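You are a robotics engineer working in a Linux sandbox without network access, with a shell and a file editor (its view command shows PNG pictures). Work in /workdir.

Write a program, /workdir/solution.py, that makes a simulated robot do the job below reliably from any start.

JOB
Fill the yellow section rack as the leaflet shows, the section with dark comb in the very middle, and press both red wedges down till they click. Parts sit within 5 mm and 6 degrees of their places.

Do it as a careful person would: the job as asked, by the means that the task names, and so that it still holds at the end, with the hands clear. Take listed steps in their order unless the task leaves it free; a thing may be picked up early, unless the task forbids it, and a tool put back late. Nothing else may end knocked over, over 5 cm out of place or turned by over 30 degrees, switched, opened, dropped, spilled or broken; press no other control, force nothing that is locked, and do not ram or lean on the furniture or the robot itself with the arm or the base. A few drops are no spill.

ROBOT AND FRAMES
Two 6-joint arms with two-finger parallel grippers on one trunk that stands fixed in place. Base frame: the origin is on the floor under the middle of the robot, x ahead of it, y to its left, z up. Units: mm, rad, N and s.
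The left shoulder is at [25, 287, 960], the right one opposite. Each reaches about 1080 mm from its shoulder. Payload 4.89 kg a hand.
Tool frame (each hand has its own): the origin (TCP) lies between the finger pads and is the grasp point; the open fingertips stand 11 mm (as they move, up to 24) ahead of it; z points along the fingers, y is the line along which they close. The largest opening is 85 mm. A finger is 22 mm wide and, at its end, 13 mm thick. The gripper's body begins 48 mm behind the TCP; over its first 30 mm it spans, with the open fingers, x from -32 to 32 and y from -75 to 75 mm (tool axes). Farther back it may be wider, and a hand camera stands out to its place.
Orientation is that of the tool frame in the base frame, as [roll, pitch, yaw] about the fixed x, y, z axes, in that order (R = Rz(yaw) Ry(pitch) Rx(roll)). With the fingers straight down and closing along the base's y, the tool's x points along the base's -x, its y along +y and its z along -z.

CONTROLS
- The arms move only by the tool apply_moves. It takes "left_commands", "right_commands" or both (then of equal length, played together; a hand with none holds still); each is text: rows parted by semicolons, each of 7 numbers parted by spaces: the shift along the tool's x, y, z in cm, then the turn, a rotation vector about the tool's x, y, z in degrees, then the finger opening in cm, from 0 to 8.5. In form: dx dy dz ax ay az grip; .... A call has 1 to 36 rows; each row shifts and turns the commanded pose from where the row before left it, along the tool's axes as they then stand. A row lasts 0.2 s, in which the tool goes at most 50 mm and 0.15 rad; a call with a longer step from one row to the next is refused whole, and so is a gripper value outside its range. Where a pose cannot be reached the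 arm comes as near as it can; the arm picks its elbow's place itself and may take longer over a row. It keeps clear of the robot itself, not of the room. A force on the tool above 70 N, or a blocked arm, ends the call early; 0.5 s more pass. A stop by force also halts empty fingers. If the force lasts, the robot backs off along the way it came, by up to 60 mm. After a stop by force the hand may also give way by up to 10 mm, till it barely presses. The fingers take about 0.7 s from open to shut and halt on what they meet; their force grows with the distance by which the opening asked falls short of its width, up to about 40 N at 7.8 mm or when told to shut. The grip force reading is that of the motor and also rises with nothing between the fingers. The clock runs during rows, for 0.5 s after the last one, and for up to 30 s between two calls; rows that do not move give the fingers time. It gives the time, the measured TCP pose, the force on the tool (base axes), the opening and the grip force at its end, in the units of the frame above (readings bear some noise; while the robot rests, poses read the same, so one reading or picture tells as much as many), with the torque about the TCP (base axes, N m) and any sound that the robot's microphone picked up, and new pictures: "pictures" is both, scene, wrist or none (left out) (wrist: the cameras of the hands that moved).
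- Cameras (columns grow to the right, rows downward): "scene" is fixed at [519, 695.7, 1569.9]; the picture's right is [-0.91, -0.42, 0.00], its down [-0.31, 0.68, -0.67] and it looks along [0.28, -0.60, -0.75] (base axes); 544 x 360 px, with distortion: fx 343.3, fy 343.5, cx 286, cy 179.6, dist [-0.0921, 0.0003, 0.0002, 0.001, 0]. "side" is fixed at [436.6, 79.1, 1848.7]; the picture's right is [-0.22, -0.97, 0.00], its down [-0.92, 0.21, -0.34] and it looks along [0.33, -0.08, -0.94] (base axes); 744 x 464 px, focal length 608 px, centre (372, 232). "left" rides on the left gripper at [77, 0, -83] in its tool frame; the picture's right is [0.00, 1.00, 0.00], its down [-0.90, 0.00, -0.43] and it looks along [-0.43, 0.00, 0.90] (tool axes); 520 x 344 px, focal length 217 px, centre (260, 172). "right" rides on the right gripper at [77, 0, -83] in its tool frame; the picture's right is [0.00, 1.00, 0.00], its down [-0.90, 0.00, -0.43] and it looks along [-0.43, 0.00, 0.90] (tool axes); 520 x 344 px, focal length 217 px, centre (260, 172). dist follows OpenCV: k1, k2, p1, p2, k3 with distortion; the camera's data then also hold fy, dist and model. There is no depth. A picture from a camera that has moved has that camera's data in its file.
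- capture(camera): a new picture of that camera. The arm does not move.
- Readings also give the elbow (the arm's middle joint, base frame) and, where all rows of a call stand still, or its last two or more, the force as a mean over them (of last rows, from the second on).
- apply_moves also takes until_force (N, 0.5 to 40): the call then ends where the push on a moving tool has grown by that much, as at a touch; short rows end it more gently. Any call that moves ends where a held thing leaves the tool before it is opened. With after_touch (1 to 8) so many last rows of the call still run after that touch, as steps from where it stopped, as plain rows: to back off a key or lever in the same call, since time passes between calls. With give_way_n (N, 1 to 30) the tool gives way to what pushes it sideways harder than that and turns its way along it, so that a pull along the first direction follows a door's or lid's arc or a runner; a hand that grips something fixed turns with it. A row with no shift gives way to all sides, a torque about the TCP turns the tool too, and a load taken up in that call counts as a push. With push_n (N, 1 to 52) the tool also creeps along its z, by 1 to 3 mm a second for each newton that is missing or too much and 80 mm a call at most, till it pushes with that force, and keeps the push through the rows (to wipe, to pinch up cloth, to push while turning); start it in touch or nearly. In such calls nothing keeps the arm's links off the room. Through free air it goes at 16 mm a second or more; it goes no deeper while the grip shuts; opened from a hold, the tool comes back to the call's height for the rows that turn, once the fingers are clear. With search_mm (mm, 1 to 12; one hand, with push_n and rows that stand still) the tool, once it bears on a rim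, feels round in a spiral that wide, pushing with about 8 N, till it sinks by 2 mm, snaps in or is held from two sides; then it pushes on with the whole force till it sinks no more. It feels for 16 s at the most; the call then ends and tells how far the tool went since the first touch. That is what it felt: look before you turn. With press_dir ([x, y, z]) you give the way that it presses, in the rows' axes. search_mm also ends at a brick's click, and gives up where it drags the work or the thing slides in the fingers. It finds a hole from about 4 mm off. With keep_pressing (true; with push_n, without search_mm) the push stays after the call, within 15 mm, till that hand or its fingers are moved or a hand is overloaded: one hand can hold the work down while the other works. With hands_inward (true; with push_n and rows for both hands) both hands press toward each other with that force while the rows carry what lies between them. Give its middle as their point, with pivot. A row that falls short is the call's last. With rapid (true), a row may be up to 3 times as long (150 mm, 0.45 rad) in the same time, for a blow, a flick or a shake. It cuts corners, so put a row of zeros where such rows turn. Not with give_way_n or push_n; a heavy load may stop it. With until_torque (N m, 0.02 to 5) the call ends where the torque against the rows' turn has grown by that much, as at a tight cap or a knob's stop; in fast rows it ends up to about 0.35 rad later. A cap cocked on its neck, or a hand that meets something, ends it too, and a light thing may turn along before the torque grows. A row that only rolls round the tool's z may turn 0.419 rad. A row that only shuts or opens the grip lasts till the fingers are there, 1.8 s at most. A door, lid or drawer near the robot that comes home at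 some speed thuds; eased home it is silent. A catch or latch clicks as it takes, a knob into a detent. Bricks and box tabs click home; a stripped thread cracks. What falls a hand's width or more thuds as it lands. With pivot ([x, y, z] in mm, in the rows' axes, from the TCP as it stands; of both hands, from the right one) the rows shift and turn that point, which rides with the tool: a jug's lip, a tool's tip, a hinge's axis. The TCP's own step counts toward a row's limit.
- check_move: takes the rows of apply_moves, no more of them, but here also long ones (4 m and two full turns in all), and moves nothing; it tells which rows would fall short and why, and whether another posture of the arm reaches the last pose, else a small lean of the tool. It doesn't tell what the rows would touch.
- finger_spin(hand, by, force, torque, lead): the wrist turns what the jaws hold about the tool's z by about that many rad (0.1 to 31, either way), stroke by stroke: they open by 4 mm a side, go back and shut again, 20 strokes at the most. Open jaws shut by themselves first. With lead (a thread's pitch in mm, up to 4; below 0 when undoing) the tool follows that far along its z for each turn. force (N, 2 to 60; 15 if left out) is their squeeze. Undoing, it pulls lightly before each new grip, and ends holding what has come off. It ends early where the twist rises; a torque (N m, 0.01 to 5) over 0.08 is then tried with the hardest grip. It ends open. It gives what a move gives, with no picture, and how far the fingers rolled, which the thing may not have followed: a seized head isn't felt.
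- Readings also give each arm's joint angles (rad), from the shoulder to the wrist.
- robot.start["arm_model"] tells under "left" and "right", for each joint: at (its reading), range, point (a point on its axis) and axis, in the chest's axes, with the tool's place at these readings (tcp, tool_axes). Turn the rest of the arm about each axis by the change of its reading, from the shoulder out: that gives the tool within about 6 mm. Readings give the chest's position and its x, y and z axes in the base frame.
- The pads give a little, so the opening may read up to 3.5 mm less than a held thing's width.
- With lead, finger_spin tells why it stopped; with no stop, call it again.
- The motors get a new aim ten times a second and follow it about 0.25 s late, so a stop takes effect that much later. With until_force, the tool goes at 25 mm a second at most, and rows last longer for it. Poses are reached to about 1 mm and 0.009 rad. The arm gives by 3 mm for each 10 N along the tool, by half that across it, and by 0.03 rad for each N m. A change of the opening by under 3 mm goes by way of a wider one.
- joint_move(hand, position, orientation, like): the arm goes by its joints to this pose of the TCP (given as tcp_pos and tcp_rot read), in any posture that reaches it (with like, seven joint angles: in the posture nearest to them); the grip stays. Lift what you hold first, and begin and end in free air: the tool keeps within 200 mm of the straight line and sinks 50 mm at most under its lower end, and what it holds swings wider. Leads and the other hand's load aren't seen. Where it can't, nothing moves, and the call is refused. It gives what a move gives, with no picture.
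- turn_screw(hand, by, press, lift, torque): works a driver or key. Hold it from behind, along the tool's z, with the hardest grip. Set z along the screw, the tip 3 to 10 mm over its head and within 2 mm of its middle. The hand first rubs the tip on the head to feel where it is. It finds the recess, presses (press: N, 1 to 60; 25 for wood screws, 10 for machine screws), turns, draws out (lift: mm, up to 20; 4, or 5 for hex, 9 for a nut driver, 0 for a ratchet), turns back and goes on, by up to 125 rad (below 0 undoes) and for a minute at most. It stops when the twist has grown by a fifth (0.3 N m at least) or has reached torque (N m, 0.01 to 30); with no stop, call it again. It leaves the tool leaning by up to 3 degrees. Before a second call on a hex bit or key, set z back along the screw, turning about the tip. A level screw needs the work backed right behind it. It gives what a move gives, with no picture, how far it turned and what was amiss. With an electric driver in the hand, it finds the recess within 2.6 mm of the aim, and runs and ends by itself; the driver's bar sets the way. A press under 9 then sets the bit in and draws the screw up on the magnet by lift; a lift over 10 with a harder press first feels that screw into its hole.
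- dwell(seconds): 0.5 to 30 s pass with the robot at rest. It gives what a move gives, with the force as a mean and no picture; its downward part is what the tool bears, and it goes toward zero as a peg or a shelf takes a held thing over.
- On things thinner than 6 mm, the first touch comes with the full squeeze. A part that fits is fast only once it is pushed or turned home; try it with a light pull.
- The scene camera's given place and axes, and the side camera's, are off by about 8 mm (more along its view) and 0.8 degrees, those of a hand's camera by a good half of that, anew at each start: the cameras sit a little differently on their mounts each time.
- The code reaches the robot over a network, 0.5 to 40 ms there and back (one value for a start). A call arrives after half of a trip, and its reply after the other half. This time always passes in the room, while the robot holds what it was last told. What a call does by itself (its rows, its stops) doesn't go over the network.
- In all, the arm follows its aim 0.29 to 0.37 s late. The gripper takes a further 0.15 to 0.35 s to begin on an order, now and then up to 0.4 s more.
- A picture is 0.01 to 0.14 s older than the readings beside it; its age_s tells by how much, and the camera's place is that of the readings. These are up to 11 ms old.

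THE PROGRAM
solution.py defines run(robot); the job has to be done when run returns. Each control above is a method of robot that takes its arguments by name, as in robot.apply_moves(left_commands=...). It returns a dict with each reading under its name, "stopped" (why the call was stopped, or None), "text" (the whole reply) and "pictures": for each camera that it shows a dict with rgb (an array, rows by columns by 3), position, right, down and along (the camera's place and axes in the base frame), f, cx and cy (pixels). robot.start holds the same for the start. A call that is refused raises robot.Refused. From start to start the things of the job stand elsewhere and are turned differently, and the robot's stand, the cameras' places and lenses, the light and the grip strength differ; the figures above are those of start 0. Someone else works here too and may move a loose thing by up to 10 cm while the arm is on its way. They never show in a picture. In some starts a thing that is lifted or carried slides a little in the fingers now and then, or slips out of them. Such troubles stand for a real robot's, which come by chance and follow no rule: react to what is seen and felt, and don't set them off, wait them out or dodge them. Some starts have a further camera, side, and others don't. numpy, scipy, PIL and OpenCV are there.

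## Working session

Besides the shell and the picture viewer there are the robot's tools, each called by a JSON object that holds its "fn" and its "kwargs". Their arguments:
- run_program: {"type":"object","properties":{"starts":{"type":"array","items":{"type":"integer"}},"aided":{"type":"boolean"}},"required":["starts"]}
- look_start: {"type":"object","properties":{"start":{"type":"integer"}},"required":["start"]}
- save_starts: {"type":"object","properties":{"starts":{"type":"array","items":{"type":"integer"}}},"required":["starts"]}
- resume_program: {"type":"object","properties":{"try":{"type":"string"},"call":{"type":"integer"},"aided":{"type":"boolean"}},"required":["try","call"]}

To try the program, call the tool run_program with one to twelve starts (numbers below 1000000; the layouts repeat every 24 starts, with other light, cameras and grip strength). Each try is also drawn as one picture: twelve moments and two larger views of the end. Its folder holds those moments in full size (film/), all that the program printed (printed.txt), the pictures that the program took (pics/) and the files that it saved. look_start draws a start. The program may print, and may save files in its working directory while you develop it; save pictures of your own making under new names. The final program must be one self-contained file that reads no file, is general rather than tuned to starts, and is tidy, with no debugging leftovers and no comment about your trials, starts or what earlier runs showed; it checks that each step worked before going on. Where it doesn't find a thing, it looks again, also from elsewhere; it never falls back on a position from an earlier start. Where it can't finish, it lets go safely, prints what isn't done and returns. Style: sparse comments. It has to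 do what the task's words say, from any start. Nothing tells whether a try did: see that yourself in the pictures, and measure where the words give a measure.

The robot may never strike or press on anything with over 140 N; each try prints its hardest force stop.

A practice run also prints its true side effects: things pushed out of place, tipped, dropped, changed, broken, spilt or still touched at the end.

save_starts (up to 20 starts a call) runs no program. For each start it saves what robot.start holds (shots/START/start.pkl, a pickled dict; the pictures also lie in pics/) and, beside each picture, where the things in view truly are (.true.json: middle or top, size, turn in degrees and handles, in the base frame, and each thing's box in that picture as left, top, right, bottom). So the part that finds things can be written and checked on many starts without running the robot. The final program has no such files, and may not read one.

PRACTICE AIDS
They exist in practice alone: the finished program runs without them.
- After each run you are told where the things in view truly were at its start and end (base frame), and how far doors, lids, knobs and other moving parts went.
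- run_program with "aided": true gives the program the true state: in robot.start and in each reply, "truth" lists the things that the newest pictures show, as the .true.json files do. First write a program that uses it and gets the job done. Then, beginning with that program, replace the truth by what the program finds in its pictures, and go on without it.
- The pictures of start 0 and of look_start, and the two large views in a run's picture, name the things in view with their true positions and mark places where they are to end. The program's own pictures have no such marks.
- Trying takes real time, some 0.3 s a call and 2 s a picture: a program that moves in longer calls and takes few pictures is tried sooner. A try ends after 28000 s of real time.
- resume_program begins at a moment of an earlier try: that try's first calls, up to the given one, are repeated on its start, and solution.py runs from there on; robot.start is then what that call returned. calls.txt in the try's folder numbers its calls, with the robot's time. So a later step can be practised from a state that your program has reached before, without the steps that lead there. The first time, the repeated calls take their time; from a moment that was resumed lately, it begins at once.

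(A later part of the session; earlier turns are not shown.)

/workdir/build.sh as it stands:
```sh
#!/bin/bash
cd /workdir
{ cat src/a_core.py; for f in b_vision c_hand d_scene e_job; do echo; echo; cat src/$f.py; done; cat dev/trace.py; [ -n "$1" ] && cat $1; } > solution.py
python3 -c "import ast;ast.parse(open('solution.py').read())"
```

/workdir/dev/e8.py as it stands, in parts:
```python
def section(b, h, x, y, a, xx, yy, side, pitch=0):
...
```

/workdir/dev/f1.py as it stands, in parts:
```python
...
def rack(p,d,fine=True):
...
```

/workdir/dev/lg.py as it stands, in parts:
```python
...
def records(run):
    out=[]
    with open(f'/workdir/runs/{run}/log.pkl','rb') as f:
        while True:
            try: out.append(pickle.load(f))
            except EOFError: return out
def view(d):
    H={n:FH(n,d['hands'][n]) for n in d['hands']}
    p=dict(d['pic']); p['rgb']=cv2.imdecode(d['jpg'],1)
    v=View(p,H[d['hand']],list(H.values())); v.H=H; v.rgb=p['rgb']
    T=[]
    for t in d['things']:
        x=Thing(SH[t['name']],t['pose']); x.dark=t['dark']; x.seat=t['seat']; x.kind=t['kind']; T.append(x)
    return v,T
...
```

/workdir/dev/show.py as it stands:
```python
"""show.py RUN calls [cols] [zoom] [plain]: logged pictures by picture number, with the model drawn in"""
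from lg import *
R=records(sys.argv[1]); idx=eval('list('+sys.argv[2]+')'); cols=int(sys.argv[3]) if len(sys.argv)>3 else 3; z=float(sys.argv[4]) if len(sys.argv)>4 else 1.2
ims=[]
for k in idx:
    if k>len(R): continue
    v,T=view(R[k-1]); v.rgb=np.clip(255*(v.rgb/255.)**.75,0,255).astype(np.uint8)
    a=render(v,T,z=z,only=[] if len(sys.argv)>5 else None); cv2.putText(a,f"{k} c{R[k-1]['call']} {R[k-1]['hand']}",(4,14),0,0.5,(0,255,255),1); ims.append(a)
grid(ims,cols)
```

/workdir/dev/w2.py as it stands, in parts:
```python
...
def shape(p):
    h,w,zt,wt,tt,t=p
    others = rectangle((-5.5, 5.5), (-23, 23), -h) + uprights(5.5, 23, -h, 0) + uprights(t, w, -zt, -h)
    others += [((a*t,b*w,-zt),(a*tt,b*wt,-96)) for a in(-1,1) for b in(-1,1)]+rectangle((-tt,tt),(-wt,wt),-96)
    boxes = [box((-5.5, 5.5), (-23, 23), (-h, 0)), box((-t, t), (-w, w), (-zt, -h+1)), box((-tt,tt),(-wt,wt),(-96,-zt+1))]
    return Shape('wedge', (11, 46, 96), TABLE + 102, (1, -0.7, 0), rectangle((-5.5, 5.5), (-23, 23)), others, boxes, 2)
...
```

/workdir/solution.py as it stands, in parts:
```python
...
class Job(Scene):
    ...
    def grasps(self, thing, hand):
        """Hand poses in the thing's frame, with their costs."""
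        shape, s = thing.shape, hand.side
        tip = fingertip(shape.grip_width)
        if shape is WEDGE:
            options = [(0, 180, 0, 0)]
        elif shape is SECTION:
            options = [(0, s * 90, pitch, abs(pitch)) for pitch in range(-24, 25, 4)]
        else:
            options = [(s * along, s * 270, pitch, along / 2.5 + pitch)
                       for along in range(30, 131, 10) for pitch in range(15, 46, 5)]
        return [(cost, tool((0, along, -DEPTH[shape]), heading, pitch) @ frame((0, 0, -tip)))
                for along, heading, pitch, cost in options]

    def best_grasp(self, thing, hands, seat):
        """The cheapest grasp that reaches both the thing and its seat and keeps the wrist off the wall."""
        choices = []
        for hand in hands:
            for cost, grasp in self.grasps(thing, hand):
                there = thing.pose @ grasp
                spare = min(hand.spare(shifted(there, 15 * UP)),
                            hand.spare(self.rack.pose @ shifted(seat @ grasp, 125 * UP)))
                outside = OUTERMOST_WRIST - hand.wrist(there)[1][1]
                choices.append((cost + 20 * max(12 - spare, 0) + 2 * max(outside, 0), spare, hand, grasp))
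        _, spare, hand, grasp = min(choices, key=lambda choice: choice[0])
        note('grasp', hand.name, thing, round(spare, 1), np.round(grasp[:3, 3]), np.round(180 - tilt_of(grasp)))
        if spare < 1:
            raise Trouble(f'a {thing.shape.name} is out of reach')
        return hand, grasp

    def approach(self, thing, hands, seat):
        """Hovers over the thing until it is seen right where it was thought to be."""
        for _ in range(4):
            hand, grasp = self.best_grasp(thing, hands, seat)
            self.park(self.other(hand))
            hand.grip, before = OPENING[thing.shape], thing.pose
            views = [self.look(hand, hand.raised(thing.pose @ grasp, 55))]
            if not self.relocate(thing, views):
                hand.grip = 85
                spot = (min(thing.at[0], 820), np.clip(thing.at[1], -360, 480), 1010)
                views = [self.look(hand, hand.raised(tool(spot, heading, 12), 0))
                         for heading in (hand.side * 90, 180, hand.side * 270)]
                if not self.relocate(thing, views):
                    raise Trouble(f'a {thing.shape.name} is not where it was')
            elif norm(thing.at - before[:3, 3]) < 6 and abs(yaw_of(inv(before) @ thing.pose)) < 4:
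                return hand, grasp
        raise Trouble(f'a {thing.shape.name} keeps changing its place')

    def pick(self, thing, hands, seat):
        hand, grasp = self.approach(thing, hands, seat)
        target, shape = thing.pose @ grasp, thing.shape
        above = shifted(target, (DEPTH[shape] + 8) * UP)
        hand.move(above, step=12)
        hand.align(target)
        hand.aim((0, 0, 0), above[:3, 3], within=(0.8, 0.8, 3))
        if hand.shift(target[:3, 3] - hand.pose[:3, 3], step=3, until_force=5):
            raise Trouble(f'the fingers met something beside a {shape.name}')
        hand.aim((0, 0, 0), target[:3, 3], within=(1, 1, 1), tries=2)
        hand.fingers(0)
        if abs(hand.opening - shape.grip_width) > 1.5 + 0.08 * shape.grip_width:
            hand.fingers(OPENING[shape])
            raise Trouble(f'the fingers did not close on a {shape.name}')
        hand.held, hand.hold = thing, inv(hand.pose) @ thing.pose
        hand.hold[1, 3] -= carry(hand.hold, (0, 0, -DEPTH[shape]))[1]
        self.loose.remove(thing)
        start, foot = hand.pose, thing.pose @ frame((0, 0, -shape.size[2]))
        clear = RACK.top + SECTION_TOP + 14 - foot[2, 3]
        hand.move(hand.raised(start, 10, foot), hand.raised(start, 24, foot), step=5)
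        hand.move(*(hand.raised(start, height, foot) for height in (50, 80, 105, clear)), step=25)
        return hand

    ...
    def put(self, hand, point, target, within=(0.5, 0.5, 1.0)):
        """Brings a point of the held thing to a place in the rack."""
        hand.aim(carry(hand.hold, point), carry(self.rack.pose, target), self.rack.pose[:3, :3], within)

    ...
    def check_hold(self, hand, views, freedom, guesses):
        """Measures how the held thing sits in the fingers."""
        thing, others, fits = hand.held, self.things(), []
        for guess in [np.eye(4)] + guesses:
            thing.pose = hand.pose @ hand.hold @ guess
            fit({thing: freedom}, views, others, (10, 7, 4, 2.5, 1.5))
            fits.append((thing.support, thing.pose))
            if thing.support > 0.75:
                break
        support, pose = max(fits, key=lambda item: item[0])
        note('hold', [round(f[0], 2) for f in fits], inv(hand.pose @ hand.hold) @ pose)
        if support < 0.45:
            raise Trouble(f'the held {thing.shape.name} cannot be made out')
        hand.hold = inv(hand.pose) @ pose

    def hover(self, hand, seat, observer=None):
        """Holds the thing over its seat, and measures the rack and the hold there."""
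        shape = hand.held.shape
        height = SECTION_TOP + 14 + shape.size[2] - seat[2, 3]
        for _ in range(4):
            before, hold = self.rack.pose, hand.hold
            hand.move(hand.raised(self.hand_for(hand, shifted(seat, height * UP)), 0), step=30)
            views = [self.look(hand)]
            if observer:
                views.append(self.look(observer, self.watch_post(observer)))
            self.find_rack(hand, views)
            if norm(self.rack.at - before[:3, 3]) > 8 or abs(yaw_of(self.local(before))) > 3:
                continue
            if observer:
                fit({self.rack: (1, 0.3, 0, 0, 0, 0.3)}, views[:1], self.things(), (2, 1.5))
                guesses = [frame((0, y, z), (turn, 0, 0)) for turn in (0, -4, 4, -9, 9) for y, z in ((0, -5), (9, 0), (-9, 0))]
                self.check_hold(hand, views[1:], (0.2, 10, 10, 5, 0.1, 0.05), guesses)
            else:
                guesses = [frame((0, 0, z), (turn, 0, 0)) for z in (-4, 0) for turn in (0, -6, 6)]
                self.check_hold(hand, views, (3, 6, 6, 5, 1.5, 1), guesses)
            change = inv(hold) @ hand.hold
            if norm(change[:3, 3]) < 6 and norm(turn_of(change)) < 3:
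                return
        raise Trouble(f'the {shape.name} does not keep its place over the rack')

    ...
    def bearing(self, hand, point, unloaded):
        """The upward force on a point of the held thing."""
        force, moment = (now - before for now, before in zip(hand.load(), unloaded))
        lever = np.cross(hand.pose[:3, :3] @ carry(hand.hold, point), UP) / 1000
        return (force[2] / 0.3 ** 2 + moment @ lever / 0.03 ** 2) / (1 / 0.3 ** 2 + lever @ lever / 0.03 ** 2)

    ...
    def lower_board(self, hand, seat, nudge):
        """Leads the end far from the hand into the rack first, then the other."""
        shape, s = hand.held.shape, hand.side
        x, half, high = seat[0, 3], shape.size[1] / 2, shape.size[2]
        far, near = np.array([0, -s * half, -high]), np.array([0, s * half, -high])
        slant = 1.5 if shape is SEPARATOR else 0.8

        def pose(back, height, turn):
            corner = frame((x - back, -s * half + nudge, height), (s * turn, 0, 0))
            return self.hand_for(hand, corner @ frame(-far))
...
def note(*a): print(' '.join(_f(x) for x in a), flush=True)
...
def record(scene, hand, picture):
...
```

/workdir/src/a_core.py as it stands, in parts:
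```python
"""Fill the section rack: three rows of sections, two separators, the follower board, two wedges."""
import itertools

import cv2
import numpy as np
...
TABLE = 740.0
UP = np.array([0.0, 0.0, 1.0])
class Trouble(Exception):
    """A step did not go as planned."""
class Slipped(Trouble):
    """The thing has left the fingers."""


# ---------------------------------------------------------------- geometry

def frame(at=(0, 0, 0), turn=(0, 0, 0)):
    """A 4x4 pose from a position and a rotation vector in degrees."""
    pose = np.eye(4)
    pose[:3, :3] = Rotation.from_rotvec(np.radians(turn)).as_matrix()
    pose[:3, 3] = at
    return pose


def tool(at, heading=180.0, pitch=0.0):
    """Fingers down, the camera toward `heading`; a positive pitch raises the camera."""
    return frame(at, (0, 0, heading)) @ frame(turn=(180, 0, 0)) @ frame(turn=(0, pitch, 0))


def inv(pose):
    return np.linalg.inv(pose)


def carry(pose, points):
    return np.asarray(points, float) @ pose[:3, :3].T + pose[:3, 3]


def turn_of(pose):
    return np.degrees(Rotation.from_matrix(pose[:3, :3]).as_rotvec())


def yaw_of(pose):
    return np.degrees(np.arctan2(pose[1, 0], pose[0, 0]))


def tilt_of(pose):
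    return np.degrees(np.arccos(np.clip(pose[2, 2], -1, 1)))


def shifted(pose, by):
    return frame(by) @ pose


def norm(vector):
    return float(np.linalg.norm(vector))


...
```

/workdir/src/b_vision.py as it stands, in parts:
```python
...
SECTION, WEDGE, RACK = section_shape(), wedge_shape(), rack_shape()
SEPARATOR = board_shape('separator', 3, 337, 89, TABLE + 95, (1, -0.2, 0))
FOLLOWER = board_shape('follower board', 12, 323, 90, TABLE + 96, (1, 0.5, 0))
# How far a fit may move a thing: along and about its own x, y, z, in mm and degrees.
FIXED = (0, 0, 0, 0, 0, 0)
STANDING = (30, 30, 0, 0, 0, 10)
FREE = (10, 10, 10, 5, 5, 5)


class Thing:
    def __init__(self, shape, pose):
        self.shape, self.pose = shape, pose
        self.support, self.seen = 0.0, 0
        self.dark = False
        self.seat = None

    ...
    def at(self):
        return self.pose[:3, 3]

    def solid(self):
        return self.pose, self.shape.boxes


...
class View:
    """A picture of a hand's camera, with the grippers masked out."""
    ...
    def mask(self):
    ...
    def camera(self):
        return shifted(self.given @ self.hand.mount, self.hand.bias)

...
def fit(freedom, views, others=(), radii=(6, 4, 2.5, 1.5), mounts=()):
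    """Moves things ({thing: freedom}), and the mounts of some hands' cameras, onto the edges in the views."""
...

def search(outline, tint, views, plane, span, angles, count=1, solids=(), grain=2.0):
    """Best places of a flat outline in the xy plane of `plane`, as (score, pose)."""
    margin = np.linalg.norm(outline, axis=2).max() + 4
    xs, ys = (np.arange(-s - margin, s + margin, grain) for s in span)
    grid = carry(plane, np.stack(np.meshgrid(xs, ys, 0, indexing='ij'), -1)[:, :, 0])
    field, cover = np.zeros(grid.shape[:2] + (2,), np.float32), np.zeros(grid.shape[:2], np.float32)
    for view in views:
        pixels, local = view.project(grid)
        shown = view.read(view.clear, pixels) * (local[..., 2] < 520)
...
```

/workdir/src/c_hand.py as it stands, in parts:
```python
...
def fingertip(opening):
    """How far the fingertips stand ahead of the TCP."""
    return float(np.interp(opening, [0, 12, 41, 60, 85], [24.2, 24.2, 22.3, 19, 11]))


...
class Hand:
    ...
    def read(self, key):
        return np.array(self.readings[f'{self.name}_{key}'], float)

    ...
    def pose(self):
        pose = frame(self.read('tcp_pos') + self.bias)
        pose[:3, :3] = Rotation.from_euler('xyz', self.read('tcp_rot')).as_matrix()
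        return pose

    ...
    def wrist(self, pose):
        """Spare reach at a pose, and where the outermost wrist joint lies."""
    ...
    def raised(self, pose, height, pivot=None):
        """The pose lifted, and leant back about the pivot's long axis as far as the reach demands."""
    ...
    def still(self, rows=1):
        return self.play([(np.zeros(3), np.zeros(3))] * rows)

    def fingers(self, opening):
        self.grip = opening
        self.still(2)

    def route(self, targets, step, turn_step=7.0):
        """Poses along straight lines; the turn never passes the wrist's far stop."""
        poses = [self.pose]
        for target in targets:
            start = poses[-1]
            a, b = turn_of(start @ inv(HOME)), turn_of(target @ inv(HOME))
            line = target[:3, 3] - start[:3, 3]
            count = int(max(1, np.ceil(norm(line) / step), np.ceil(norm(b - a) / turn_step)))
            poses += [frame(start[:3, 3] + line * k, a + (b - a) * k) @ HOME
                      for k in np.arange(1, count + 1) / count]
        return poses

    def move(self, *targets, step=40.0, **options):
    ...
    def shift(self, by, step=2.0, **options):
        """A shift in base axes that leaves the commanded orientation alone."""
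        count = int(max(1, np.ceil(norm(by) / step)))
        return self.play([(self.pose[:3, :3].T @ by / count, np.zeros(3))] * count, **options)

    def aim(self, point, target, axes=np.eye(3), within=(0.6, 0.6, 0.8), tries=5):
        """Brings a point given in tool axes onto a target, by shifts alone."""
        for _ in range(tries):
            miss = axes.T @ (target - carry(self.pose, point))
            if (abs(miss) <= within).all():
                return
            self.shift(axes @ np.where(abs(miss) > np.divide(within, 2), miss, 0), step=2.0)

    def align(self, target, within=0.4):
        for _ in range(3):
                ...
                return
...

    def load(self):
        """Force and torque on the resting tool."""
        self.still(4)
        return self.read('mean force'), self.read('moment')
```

View /workdir/v/a.png

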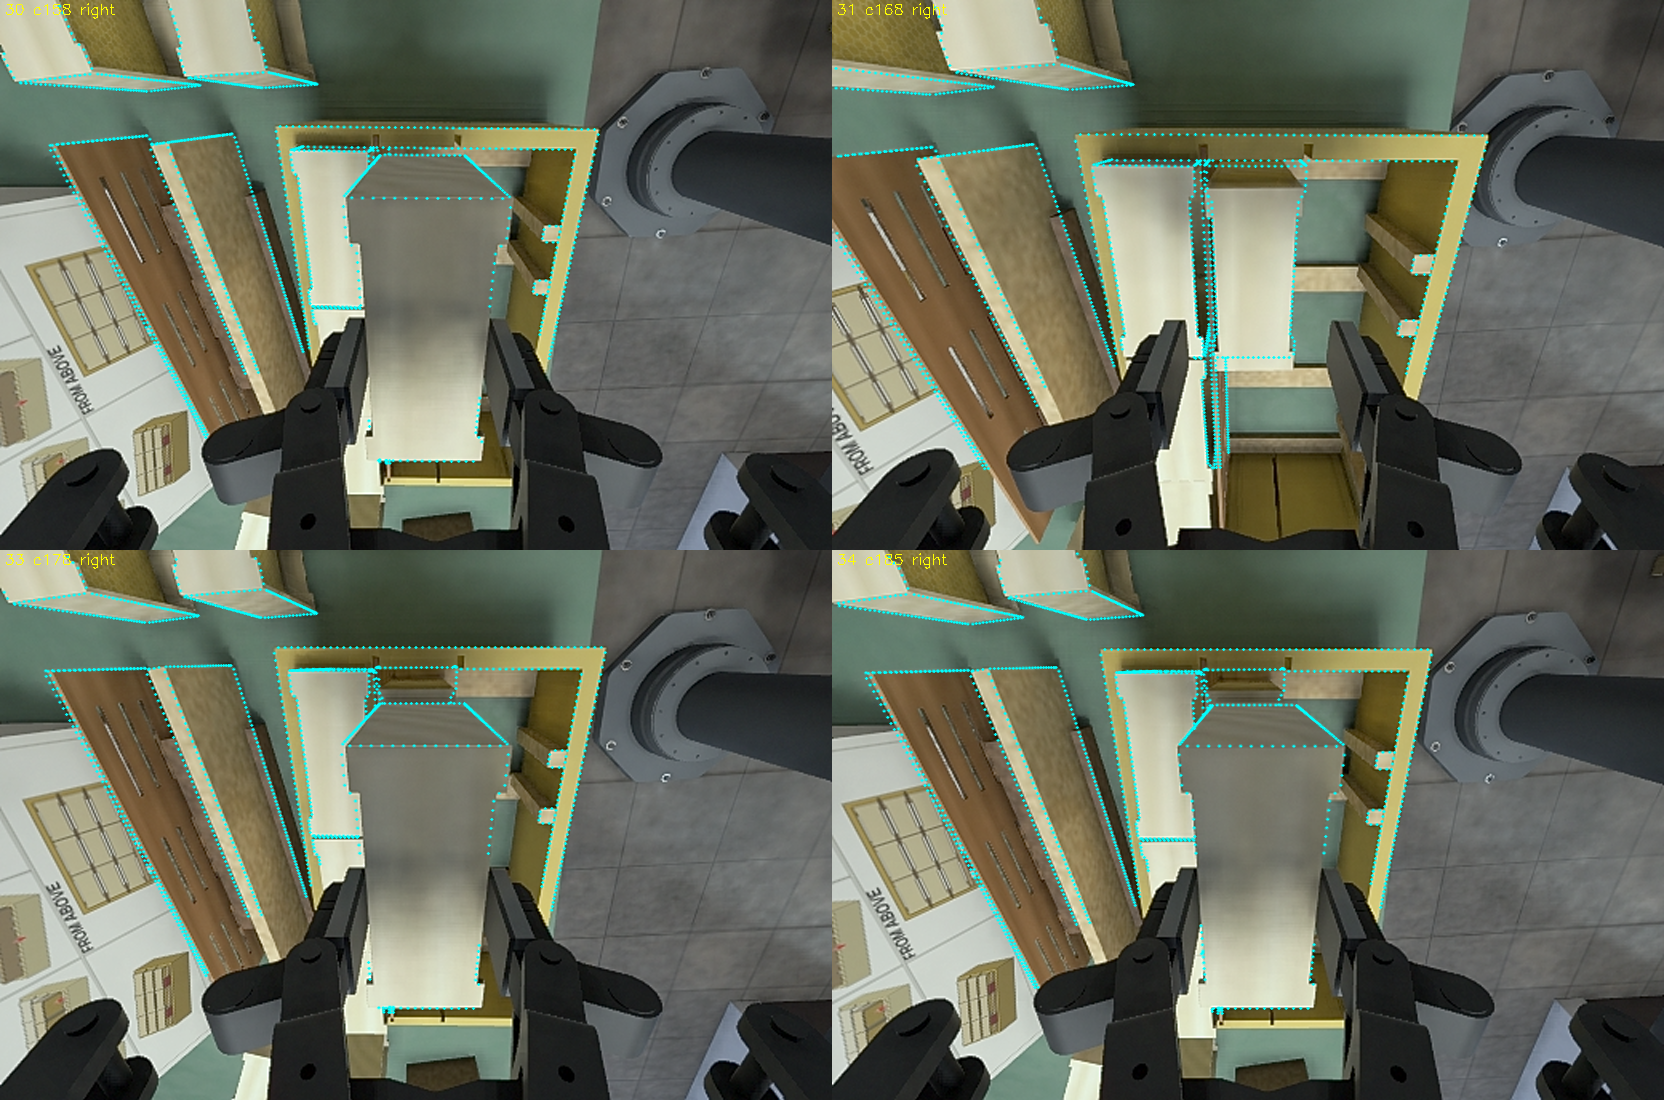

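```bash
cd /workdir; python3 - <<'E'
import re,glob
for f in sorted(glob.glob('runs/01[46]_*/printed.txt')):
    what=None;out=[]
    for l in open(f):
        m=re.match(r'grasp (\w+) <(\w+)',l)
        if m: what=m.group(2)+'/'+m.group(1)[0]+' p'+l.split()[-1]
        if l.startswith('hold'):
            v=re.findall(r'\[([-\d., ]+)\]\[([-\d., ]+)\]\s*$',l)
            if v:
                t=[float(x) for x in v[0][0].split(',')]; r=[float(x) for x in v[0][1].split(',')]
                if abs(t[1])>1.5 or abs(t[2])>1.6 or abs(r[0])>1.0: out.append(f'   {what} {t} {r}')
        if l.startswith('placed <section'):
            v=re.findall(r'\[([-\d., ]+)\]\[([-\d., ]+)\]\s*$',l)
            t=[float(x) for x in v[0][0].split(',')]; r=[float(x) for x in v[0][1].split(',')]
            if abs(t[0])>1.7 or abs(t[1])>1.5 or abs(t[2])>1.8 or abs(r[0])>1.5: out.append(f'   PLACED {what} {t} {r}')
        if 'TROUBLE' in l: out.append('   '+l.strip())
    print(f, sum(l.startswith('hold') for l in open(f))); print('\n'.join(out))
E
```

```text
runs/014_start0/printed.txt 13
   separator/l p15.0 [0.1, 1.7, -0.2] [-0.08, -0.06, -0.0]
   separator/l p35.0 [0.2, -2.9, 0.1] [-0.06, -0.09, -0.01]
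   PLACED section/r p0.0 [-3.0, -1.1, -0.5] [-0.0, 0.31, 2.15]
runs/014_start12/printed.txt 13
   section/l p0.0 [-0.7, 0.6, 2.8] [-0.97, -0.79, -0.34]
   PLACED section/r p0.0 [0.0, 1.2, -2.3] [0.64, 0.19, -0.27]
   PLACED section/r p0.0 [0.2, 0.8, -2.1] [0.99, 0.36, -0.06]
   PLACED section/l p0.0 [-2.0, 0.5, 1.3] [0.01, 0.09, -0.33]
runs/014_start9/printed.txt 0

runs/016_start10/printed.txt 13
   separator/r p20.0 [0.1, 8.8, -0.3] [-0.03, -0.06, -0.01]
   separator/r p20.0 [0.0, 23.8, -0.4] [-0.02, -0.06, -0.02]
   section/l p16.0 [0.0, -0.1, -2.9] [0.61, 0.06, -0.22]
   PLACED section/l p16.0 [-1.7, -5.1, 2.9] [2.5, 0.17, -0.32]
   section/r p0.0 [-0.2, 4.5, -1.5] [16.75, 0.71, 0.04]
   TROUBLE the held section cannot be made out
runs/016_start11/printed.txt 10
   section/l p0.0 [0.0, 0.6, -3.9] [-0.25, -0.52, 0.19]
   PLACED section/r p0.0 [-1.6, 2.8, 1.5] [1.28, -1.59, -4.63]
   section/l p0.0 [-0.3, -0.1, -4.8] [6.48, -3.07, -0.26]
   section/l p0.0 [0.7, -0.2, 1.6] [7.1, -1.21, -0.22]
   section/l p0.0 [-0.2, 0.4, 0.4] [6.46, 0.23, -0.43]
   section/l p0.0 [-0.2, -0.6, 0.8] [6.59, 0.09, -0.7]
   TROUBLE the section does not keep its place over the rack
runs/016_start2/printed.txt 14

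runs/016_start3/printed.txt 7
   separator/r p20.0 [0.2, 0.6, -3.2] [-2.7, -0.08, 0.02]
   separator/r p20.0 [0.1, -0.2, 1.1] [1.83, -0.04, 0.02]
   separator/r p20.0 [0.1, -0.2, 1.2] [1.22, -0.05, 0.02]
   separator/r p20.0 [0.1, -0.6, 1.0] [1.84, -0.04, 0.02]
   TROUBLE the separator does not go into its place
runs/016_start5/printed.txt 14
   PLACED section/r p0.0 [0.8, 1.7, -0.6] [1.4, 0.27, 0.27]
runs/016_start6/printed.txt 9
   PLACED section/r p0.0 [0.3, -1.5, -2.0] [-1.03, 0.09, 0.41]
   TROUBLE a section does not go into its place
runs/016_start8/printed.txt 14
   TROUBLE the separator left the fingers
   PLACED section/r p0.0 [-1.2, 1.6, -0.1] [0.49, -0.19, -1.92]
   PLACED section/l p0.0 [-2.1, 0.1, -0.4] [0.06, 0.2, 0.55]
   PLACED section/l p0.0 [0.7, -3.6, 0.0] [-0.37, -0.29, 0.05]
   section/r p0.0 [-1.5, -0.4, 3.0] [-0.13, -1.67, -0.18]
   follower/l p15.0 [0.3, 2.5, -0.4] [0.04, -0.12, -0.02]
runs/016_start9/printed.txt 14
   TROUBLE the right hand did not get to its place (fell short)
   section/r p8.0 [0.9, -1.9, 0.5] [2.46, 0.01, -0.39]
   PLACED section/r p8.0 [-3.4, 2.9, -0.2] [0.45, 0.23, -1.56]
```

```bash
cd /workdir/dev; cat > t6.py <<'E'
from lg import *
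import collections
st=collections.defaultdict(list)
for run in ('016_start2','016_start5','016_start8','016_start9'):
    R=records(run); n=0
    for k,d in enumerate(R):
        m=sum(t['kind']=='placed' for t in d['things'])
        if m>n:
            n=m; v,T=view(d); rack=T[0]; P=[t for t in T if t.kind=='placed']
            fit({rack:STANDING},[v],T)
            for t in P: t.pose=rack.pose@t.seat
            line=[]
            for t in P:
                p0=t.pose; t0=time.time()
                fr=(3,3,3,2,2,3) if t.shape in(SECTION,WEDGE) else (1,1,5,2,.3,.3)
                fit({t:fr},[v],T,(4,2.5,1.5))
                miss=inv(p0)@t.pose; ends=np.array([(0,a*t.shape.size[1]/2,0) for a in(-1,1)]); off=abs(carry(miss,ends)-ends).max(0)
                st[t.shape.name].append((t.support,t.seen,*off,time.time()-t0)); t.pose=p0
for n,a in st.items():
    a=np.array(a); print(n,len(a),'time',a[:,-1].mean().round(3))
    for lo,hi in((0,30),(30,60),(60,90),(90,999)):
        b=a[(a[:,1]>=lo)&(a[:,1]<hi)]
        if len(b): print('  seen',lo,hi,len(b),'support pct',np.percentile(b[:,0],[0,10,50]).round(2),'off x,y,z 90%/max',np.percentile(b[:,2:5],90,0).round(1),b[:,2:5].max(0).round(1))
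E
python3 t6.py; python3 show.py 016_start2 "[22,23,24,25,26,57,58,59,60,61,63,64]" 3 1.1
```

```text
section 324 time 0.036
  seen 0 30 56 support pct [0.   0.   0.28] off x,y,z 90%/max [1.  1.  1.2] [4.1 1.3 1.6]
  seen 30 60 55 support pct [0.55 0.72 0.91] off x,y,z 90%/max [1.6 1.7 1.7] [3.8 2.4 2.7]
  seen 60 90 58 support pct [0.7  0.86 0.94] off x,y,z 90%/max [1.4 1.8 1.6] [3.4 3.7 2.4]
  seen 90 999 155 support pct [0.76 0.86 0.92] off x,y,z 90%/max [2.5 1.7 2. ] [4.8 2.9 3.2]
separator 72 time 0.039
  seen 0 30 38 support pct [0. 0. 0.] off x,y,z 90%/max [0.1 0.1 2.1] [0.3 0.2 5.2]
  seen 30 60 2 support pct [0.51 0.54 0.66] off x,y,z 90%/max [0.2 0.2 3.2] [0.3 0.2 3.5]
  seen 90 999 32 support pct [0.53 0.69 0.81] off x,y,z 90%/max [1.  0.2 3.8] [2.1 0.3 5.6]
follower board 12 time 0.047
  seen 90 999 12 support pct [0.82 0.86 0.96] off x,y,z 90%/max [0.6 0.6 1.4] [0.9 0.6 2. ]
wedge 12 time 0.042
  seen 90 999 12 support pct [0.75 0.76 0.85] off x,y,z 90%/max [1.7 0.9 2.8] [1.8 1.1 3.6]
```

View /workdir/v/a.png

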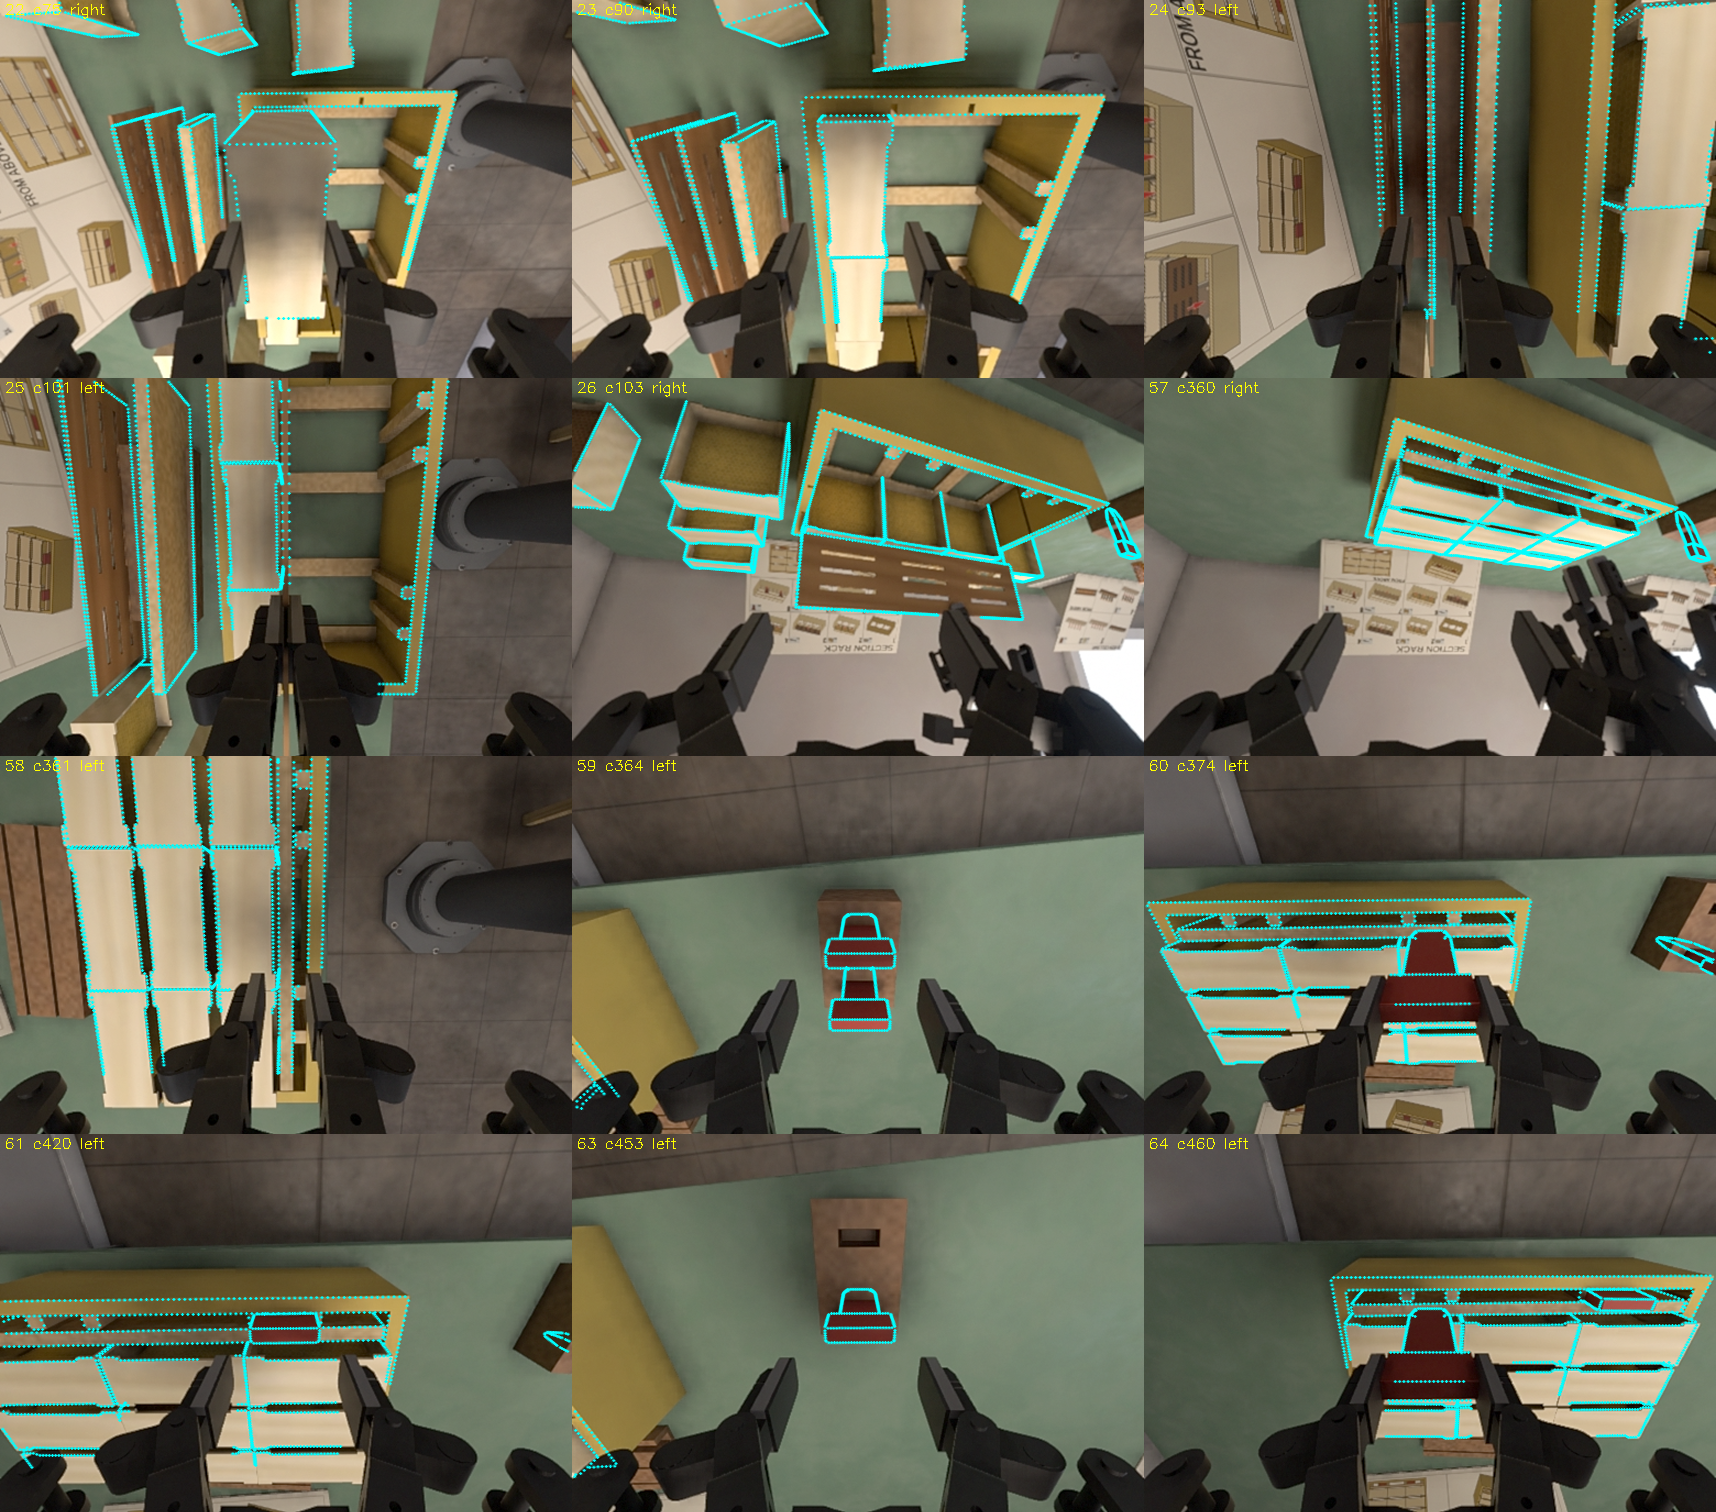

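```bash
cd /workdir; cp -r src src_B; python3 - <<'E'
import re
def sub(path, a, b):
    s=open(path).read(); assert s.count(a)==1,(path,a,s.count(a)); open(path,'w').write(s.replace(a,b))

# ---- hands
p='src/c_hand.py'
sub(p,"""            count = int(max(1, np.ceil(norm(line) / step), np.ceil(norm(b - a) / turn_step)))
""","""            if norm(line) < 2 and norm(b - a) < 1 and target is not targets[-1]:
                continue
            count = int(max(1, np.ceil(norm(line) / step), np.ceil(norm(b - a) / turn_step)))
""")

# ---- vision
p='src/b_vision.py'
sub(p,"""        self.shape, self.pose = shape, pose
        self.support""","""        self.shape, self.pose, self.home = shape, pose, pose
        self.support""")
sub(p,"""FIXED = (0, 0, 0, 0, 0, 0)
STANDING = (30, 30, 0, 0, 0, 10)
FREE = (10, 10, 10, 5, 5, 5)
""","""STANDING = (30, 30, 0, 0, 0, 10)
LEANING = (30, 30, 0, 0, 2, 10)
""")
sub(p,'''def search(outline''','''def best_fit(thing, guesses, freedom, views, others, enough):
    """Fits a thing from where it is thought to be and, unless that is good enough, from guesses around."""
    start, results = thing.pose, []
    for guess in [np.eye(4)] + guesses:
        thing.pose = start @ guess
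        fit({thing: freedom}, views, others, (9, 6, 4, 2.5, 1.5))
        results.append((thing.support + 0.08 * (not results), thing.support, thing.seen, thing.pose))
        if thing.support > enough:
            break
    _, thing.support, thing.seen, thing.pose = max(results, key=lambda result: result[0])
    note('  fits', [round(r[1], 2) for r in results], thing.seen, inv(start) @ thing.pose)


def search(outline''')
E
cat > src/d_scene.py <<'E'
# ---------------------------------------------------------------- the leaflet
# Places are given in the rack's frame: x toward its far wall, z up from its rim.

SECTION_TOP = 18.0
WEDGE_TOP = 24.5


class Slot:
    """A place in the rack. A row of sections is filled from its `toward` end, and `rank` counts from there."""

    def __init__(self, name, shape, at, toward=0, rank=0, dark=False):
        self.name, self.shape, self.at, self.seat = name, shape, np.array(at, float), frame(at)
        self.toward, self.rank, self.dark = toward, rank, dark
        self.thing, self.carrier = None, None
        self.clicked = shape is not WEDGE
        self.tries = 0


def leaflet():
    slots = []
    rows = ((65.6, 1, SEPARATOR, 38.9), (13.1, -1, SEPARATOR, -13.55), (-39.4, 1, FOLLOWER, -70.3))
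    for row, (x, toward, board, board_x) in enumerate(rows, 1):
        for rank, y in enumerate((109.1, 0.7, -108.6)):
            slots.append(Slot(f'section {rank + 1} of row {row}', SECTION, (x, toward * y, SECTION_TOP),
                              toward, rank, dark=(row, rank) == (2, 1)))
        slots.append(Slot(f'{board.name} after row {row}', board, (board_x, 0, board.size[2] - 90)))
    return slots + [Slot(f'{side} wedge', WEDGE, (-83.6, y, WEDGE_TOP)) for side, y in (('left', 85), ('right', -85))]


# ---------------------------------------------------------------- what is where

STOCK = {SECTION: 9, FOLLOWER: 1, SEPARATOR: 2, WEDGE: 2}
LEAST_SCORE = {SECTION: 0.6, FOLLOWER: 0.6, SEPARATOR: 0.33, WEDGE: 0.7, RACK: 0.35}
LEAST_SUPPORT = {SECTION: 0.6, FOLLOWER: 0.5, SEPARATOR: 0.5, WEDGE: 0.45, RACK: 0.6}
ANGLES = {SECTION: np.arange(-90, 90, 4), WEDGE: np.arange(-90, 90, 6), RACK: np.arange(-36, 37, 1.5),
          FOLLOWER: np.arange(-36, 37, 0.8), SEPARATOR: np.arange(-36, 37, 0.6)}
BOARDS = (SEPARATOR, FOLLOWER)


class Scene:
    def __init__(self, robot):
        self.robot, self.readings = robot, dict(robot.start)
        self.hands = [Hand(robot, self.readings, name) for name in ('left', 'right')]
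        self.rack = None
        self.slots, self.loose = leaflet(), []

    @property
    def placed(self):
        return [slot.thing for slot in self.slots if slot.thing]

    def other(self, hand):
        return self.hands[hand is self.hands[0]]

    def free_hands(self):
        hands = [hand for hand in self.hands if not hand.held]
        if not hands:
            raise Trouble('no hand is free')
        return hands

    def things(self):
        for thing in self.placed:
            thing.pose = self.rack.pose @ thing.seat
        held = [hand for hand in self.hands if hand.held]
        for hand in held:
            hand.held.pose = hand.pose @ hand.hold
        return [self.rack] + self.loose + self.placed + [hand.held for hand in held]

    def local(self, pose):
        return inv(self.rack.pose) @ pose

    # ------------------------------------------------------------ getting about

    def park(self, hand):
        rest = tool((560, hand.side * 380, 1050))
        if norm(hand.pose[:3, 3] - rest[:3, 3]) < 30:
            return
        if hand.held:
            rest[:3, :3] = (frame(turn=(0, 0, 180 - yaw_of(hand.pose))) @ hand.pose)[:3, :3]
            hand.move(hand.raised(hand.pose, 30), rest, step=30)
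        else:
            self.travel(hand, rest)

    def travel(self, hand, target):
        """Moves an empty hand above everything on the table, nearer to the trunk if a turn needs the reach."""
        ends = [hand.raised(pose, max(TABLE + 175 - pose[2, 3], 0)) for pose in (hand.pose, target)]
        for pull in (0, 40, 80, 120):
            way = [ends[0], *(shifted(end, (-pull, 0, 0)) for end in ends), ends[1], target]
            if min(map(hand.spare, hand.route(way, 40)[1:])) > 2:
                break
        hand.move(*way)

    def look(self, hand, pose=None):
        if pose is not None:
            self.travel(hand, pose)
        picture = self.robot.capture(camera=hand.name)['pictures'][hand.name]
        record(self, hand, picture)
        return View(picture, hand, self.hands)

    def round_of_views(self, hand, calibrating):
        s, (x, y) = hand.side, self.rack.at[:2]
        x, y = min(x, 780), np.clip(y, -60, 100)
        poses = [tool((790, s * 350, 990), s * 270, 10)]
        if calibrating:
            poses += [tool((x, y + s * 40, 950), s * 270, 10), tool((x + 10, y, 930), 180, 15)]
        poses += [tool((x, y + s * 20, 940), s * 90, 10), tool((860, s * 100, 950), s * 90),
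                  tool((790, s * 250, 1000), s * 90, 10)]
        return [self.look(hand, hand.raised(pose, 0)) for pose in poses]

    def side_view(self, hand, x=0.0):
        """A look at the rack's inside from the front, clear of a board that is held at x."""
        hand.grip = 85
        post = self.rack.pose @ tool((min(-120, x - 65), hand.side * 155, 160), 180 - hand.side * 20, -45)
        return self.look(hand, post if norm((hand.pose - post)[:3, 3]) > 10 else None)

    def rack_views(self):
        hand = self.free_hands()[0]
        self.park(self.other(hand))
        views = [self.side_view(hand)]
        for y in (70, -70):
            views.append(self.look(hand, hand.raised(self.rack.pose @ tool((25, hand.side * y, 105), 180, 8), 0)))
        return views

    # ------------------------------------------------------------ things on the table

    def calibrate(self, hand):
        """Finds the rack and, from several views of it, how the hand's camera really sits."""
        self.park(self.other(hand))
        for attempt in range(4):
            views = [self.look(hand, tool((700 - 30 * attempt, hand.side * (300 - 90 * attempt), 1040)))]
            score, pose = search(RACK.outline, RACK.tint, views, frame((760, 0, RACK.top)), (180, 220),
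                                 ANGLES[RACK], grain=3)[0]
            if score < LEAST_SCORE[RACK]:
                continue
            self.rack = Thing(RACK, pose)
            views += self.round_of_views(hand, True)
            hand.mount = np.eye(4)
            fit({self.rack: STANDING}, views, radii=(12, 9, 7, 5, 3), mounts=[hand])
            for view in views:
                view.mask()
            fit({self.rack: STANDING}, views, radii=(2, 1.5), mounts=[hand])
            note('calibrated', hand.name, self.rack, hand.mount)
            if self.rack.support > 0.85 - 0.04 * attempt:
                return views
        raise Trouble('the rack was not found')

    def survey(self):
        left, right = self.hands
        views = self.calibrate(right)
        by_right = self.rack.at
        self.take_stock(views, (SECTION,))
        more = self.calibrate(left)
        if norm(self.rack.at - by_right) < 4:
            right.bias = self.rack.at - by_right
        self.take_stock(views + more)
        self.find_dark_comb(views + more)

    def resurvey(self):
        """Forgets the loose things and looks for them anew."""
        views = []
        for hand in self.hands:
            self.park(self.other(hand))
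            hand.grip = 85
            views += [self.look(hand, tool((690, hand.side * 280, 1040)))] + self.round_of_views(hand, False)
        self.loose = []
        self.find_rack(views[-5:])
        self.take_stock(views)
        self.find_dark_comb(views)

    def vacant(self, thing):
        """Whether a thing at this place would be clear of all the others."""
        line = carry(thing.pose, [(0, k * thing.shape.size[1], 0) for k in (-0.4, -0.2, 0, 0.2, 0.4)])
        for other in self.things():
            reach = other.shape.size[:2] / 2 + (thing.shape.size[0] / 2 - 3, 0)
            if other is not thing and (abs(carry(inv(other.pose), line)[:, :2]) < np.maximum(reach, 8)).all(1).any():
                return False
        return True

    def confirm(self, thing, views, radii=(6, 4, 2.5, 1.5)):
        before = thing.pose
        fit({thing: LEANING if thing.shape is SEPARATOR else STANDING}, views, self.things(), radii)
        if thing.shape in BOARDS and len(views) == 1:
            thing.pose = thing.pose @ frame((0, (inv(thing.pose) @ before)[1, 3], 0))
        thing.pose = frame((*thing.at[:2], thing.shape.top), (0, 0, (yaw_of(thing.pose) + 90) % 180 - 90))
        note('confirm', len(views), thing)
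        return thing.support > LEAST_SUPPORT[thing.shape]

    def candidates(self, shape, views, centre, span, count):
        angles = ANGLES[shape]
        for board in self.loose:
            if shape is SEPARATOR and board.shape is FOLLOWER:
                angles = yaw_of(board.pose) + np.arange(-2, 2.1, 0.5)
        places = search(shape.outline, shape.tint, views, frame((*centre, shape.top)), span, angles, count,
                        grain=1.5 if shape in (SEPARATOR, WEDGE) else 2)
        note('candidates', shape.name, [round(score, 2) for score, _ in places])
        return [pose for score, pose in places if score > LEAST_SCORE[shape]]

    def take_stock(self, views, shapes=tuple(STOCK)):
        for shape in shapes:
            missing = STOCK[shape] - sum(t.shape is shape for t in self.loose + self.placed)
            span = (200, 220) if shape in BOARDS else (240, 580)
            for pose in self.candidates(shape, views, (820, 0), span, STOCK[shape] + 5) if missing else ():
                thing = Thing(shape, pose)
                if missing and self.vacant(thing) and self.confirm(thing, views, (4, 2.5, 1.5)):
                    self.loose.append(thing)
                    missing -= 1

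    def comb_shade(self, section, views):
        points = carry(section.pose, [(x, y, z) for x in (-2.5, 2.5) for y in range(-36, 37, 8)
                                      for z in range(-88, -20, 6)])
        solids = [t.solid() for t in self.things()]
        colours = [np.zeros((0, 3))]
        for view in views:
            sight = carry(inv(section.pose), view.camera[:3, 3]) + (0, 0, 54)
            if abs(sight[0]) > 0.3 * norm(sight):
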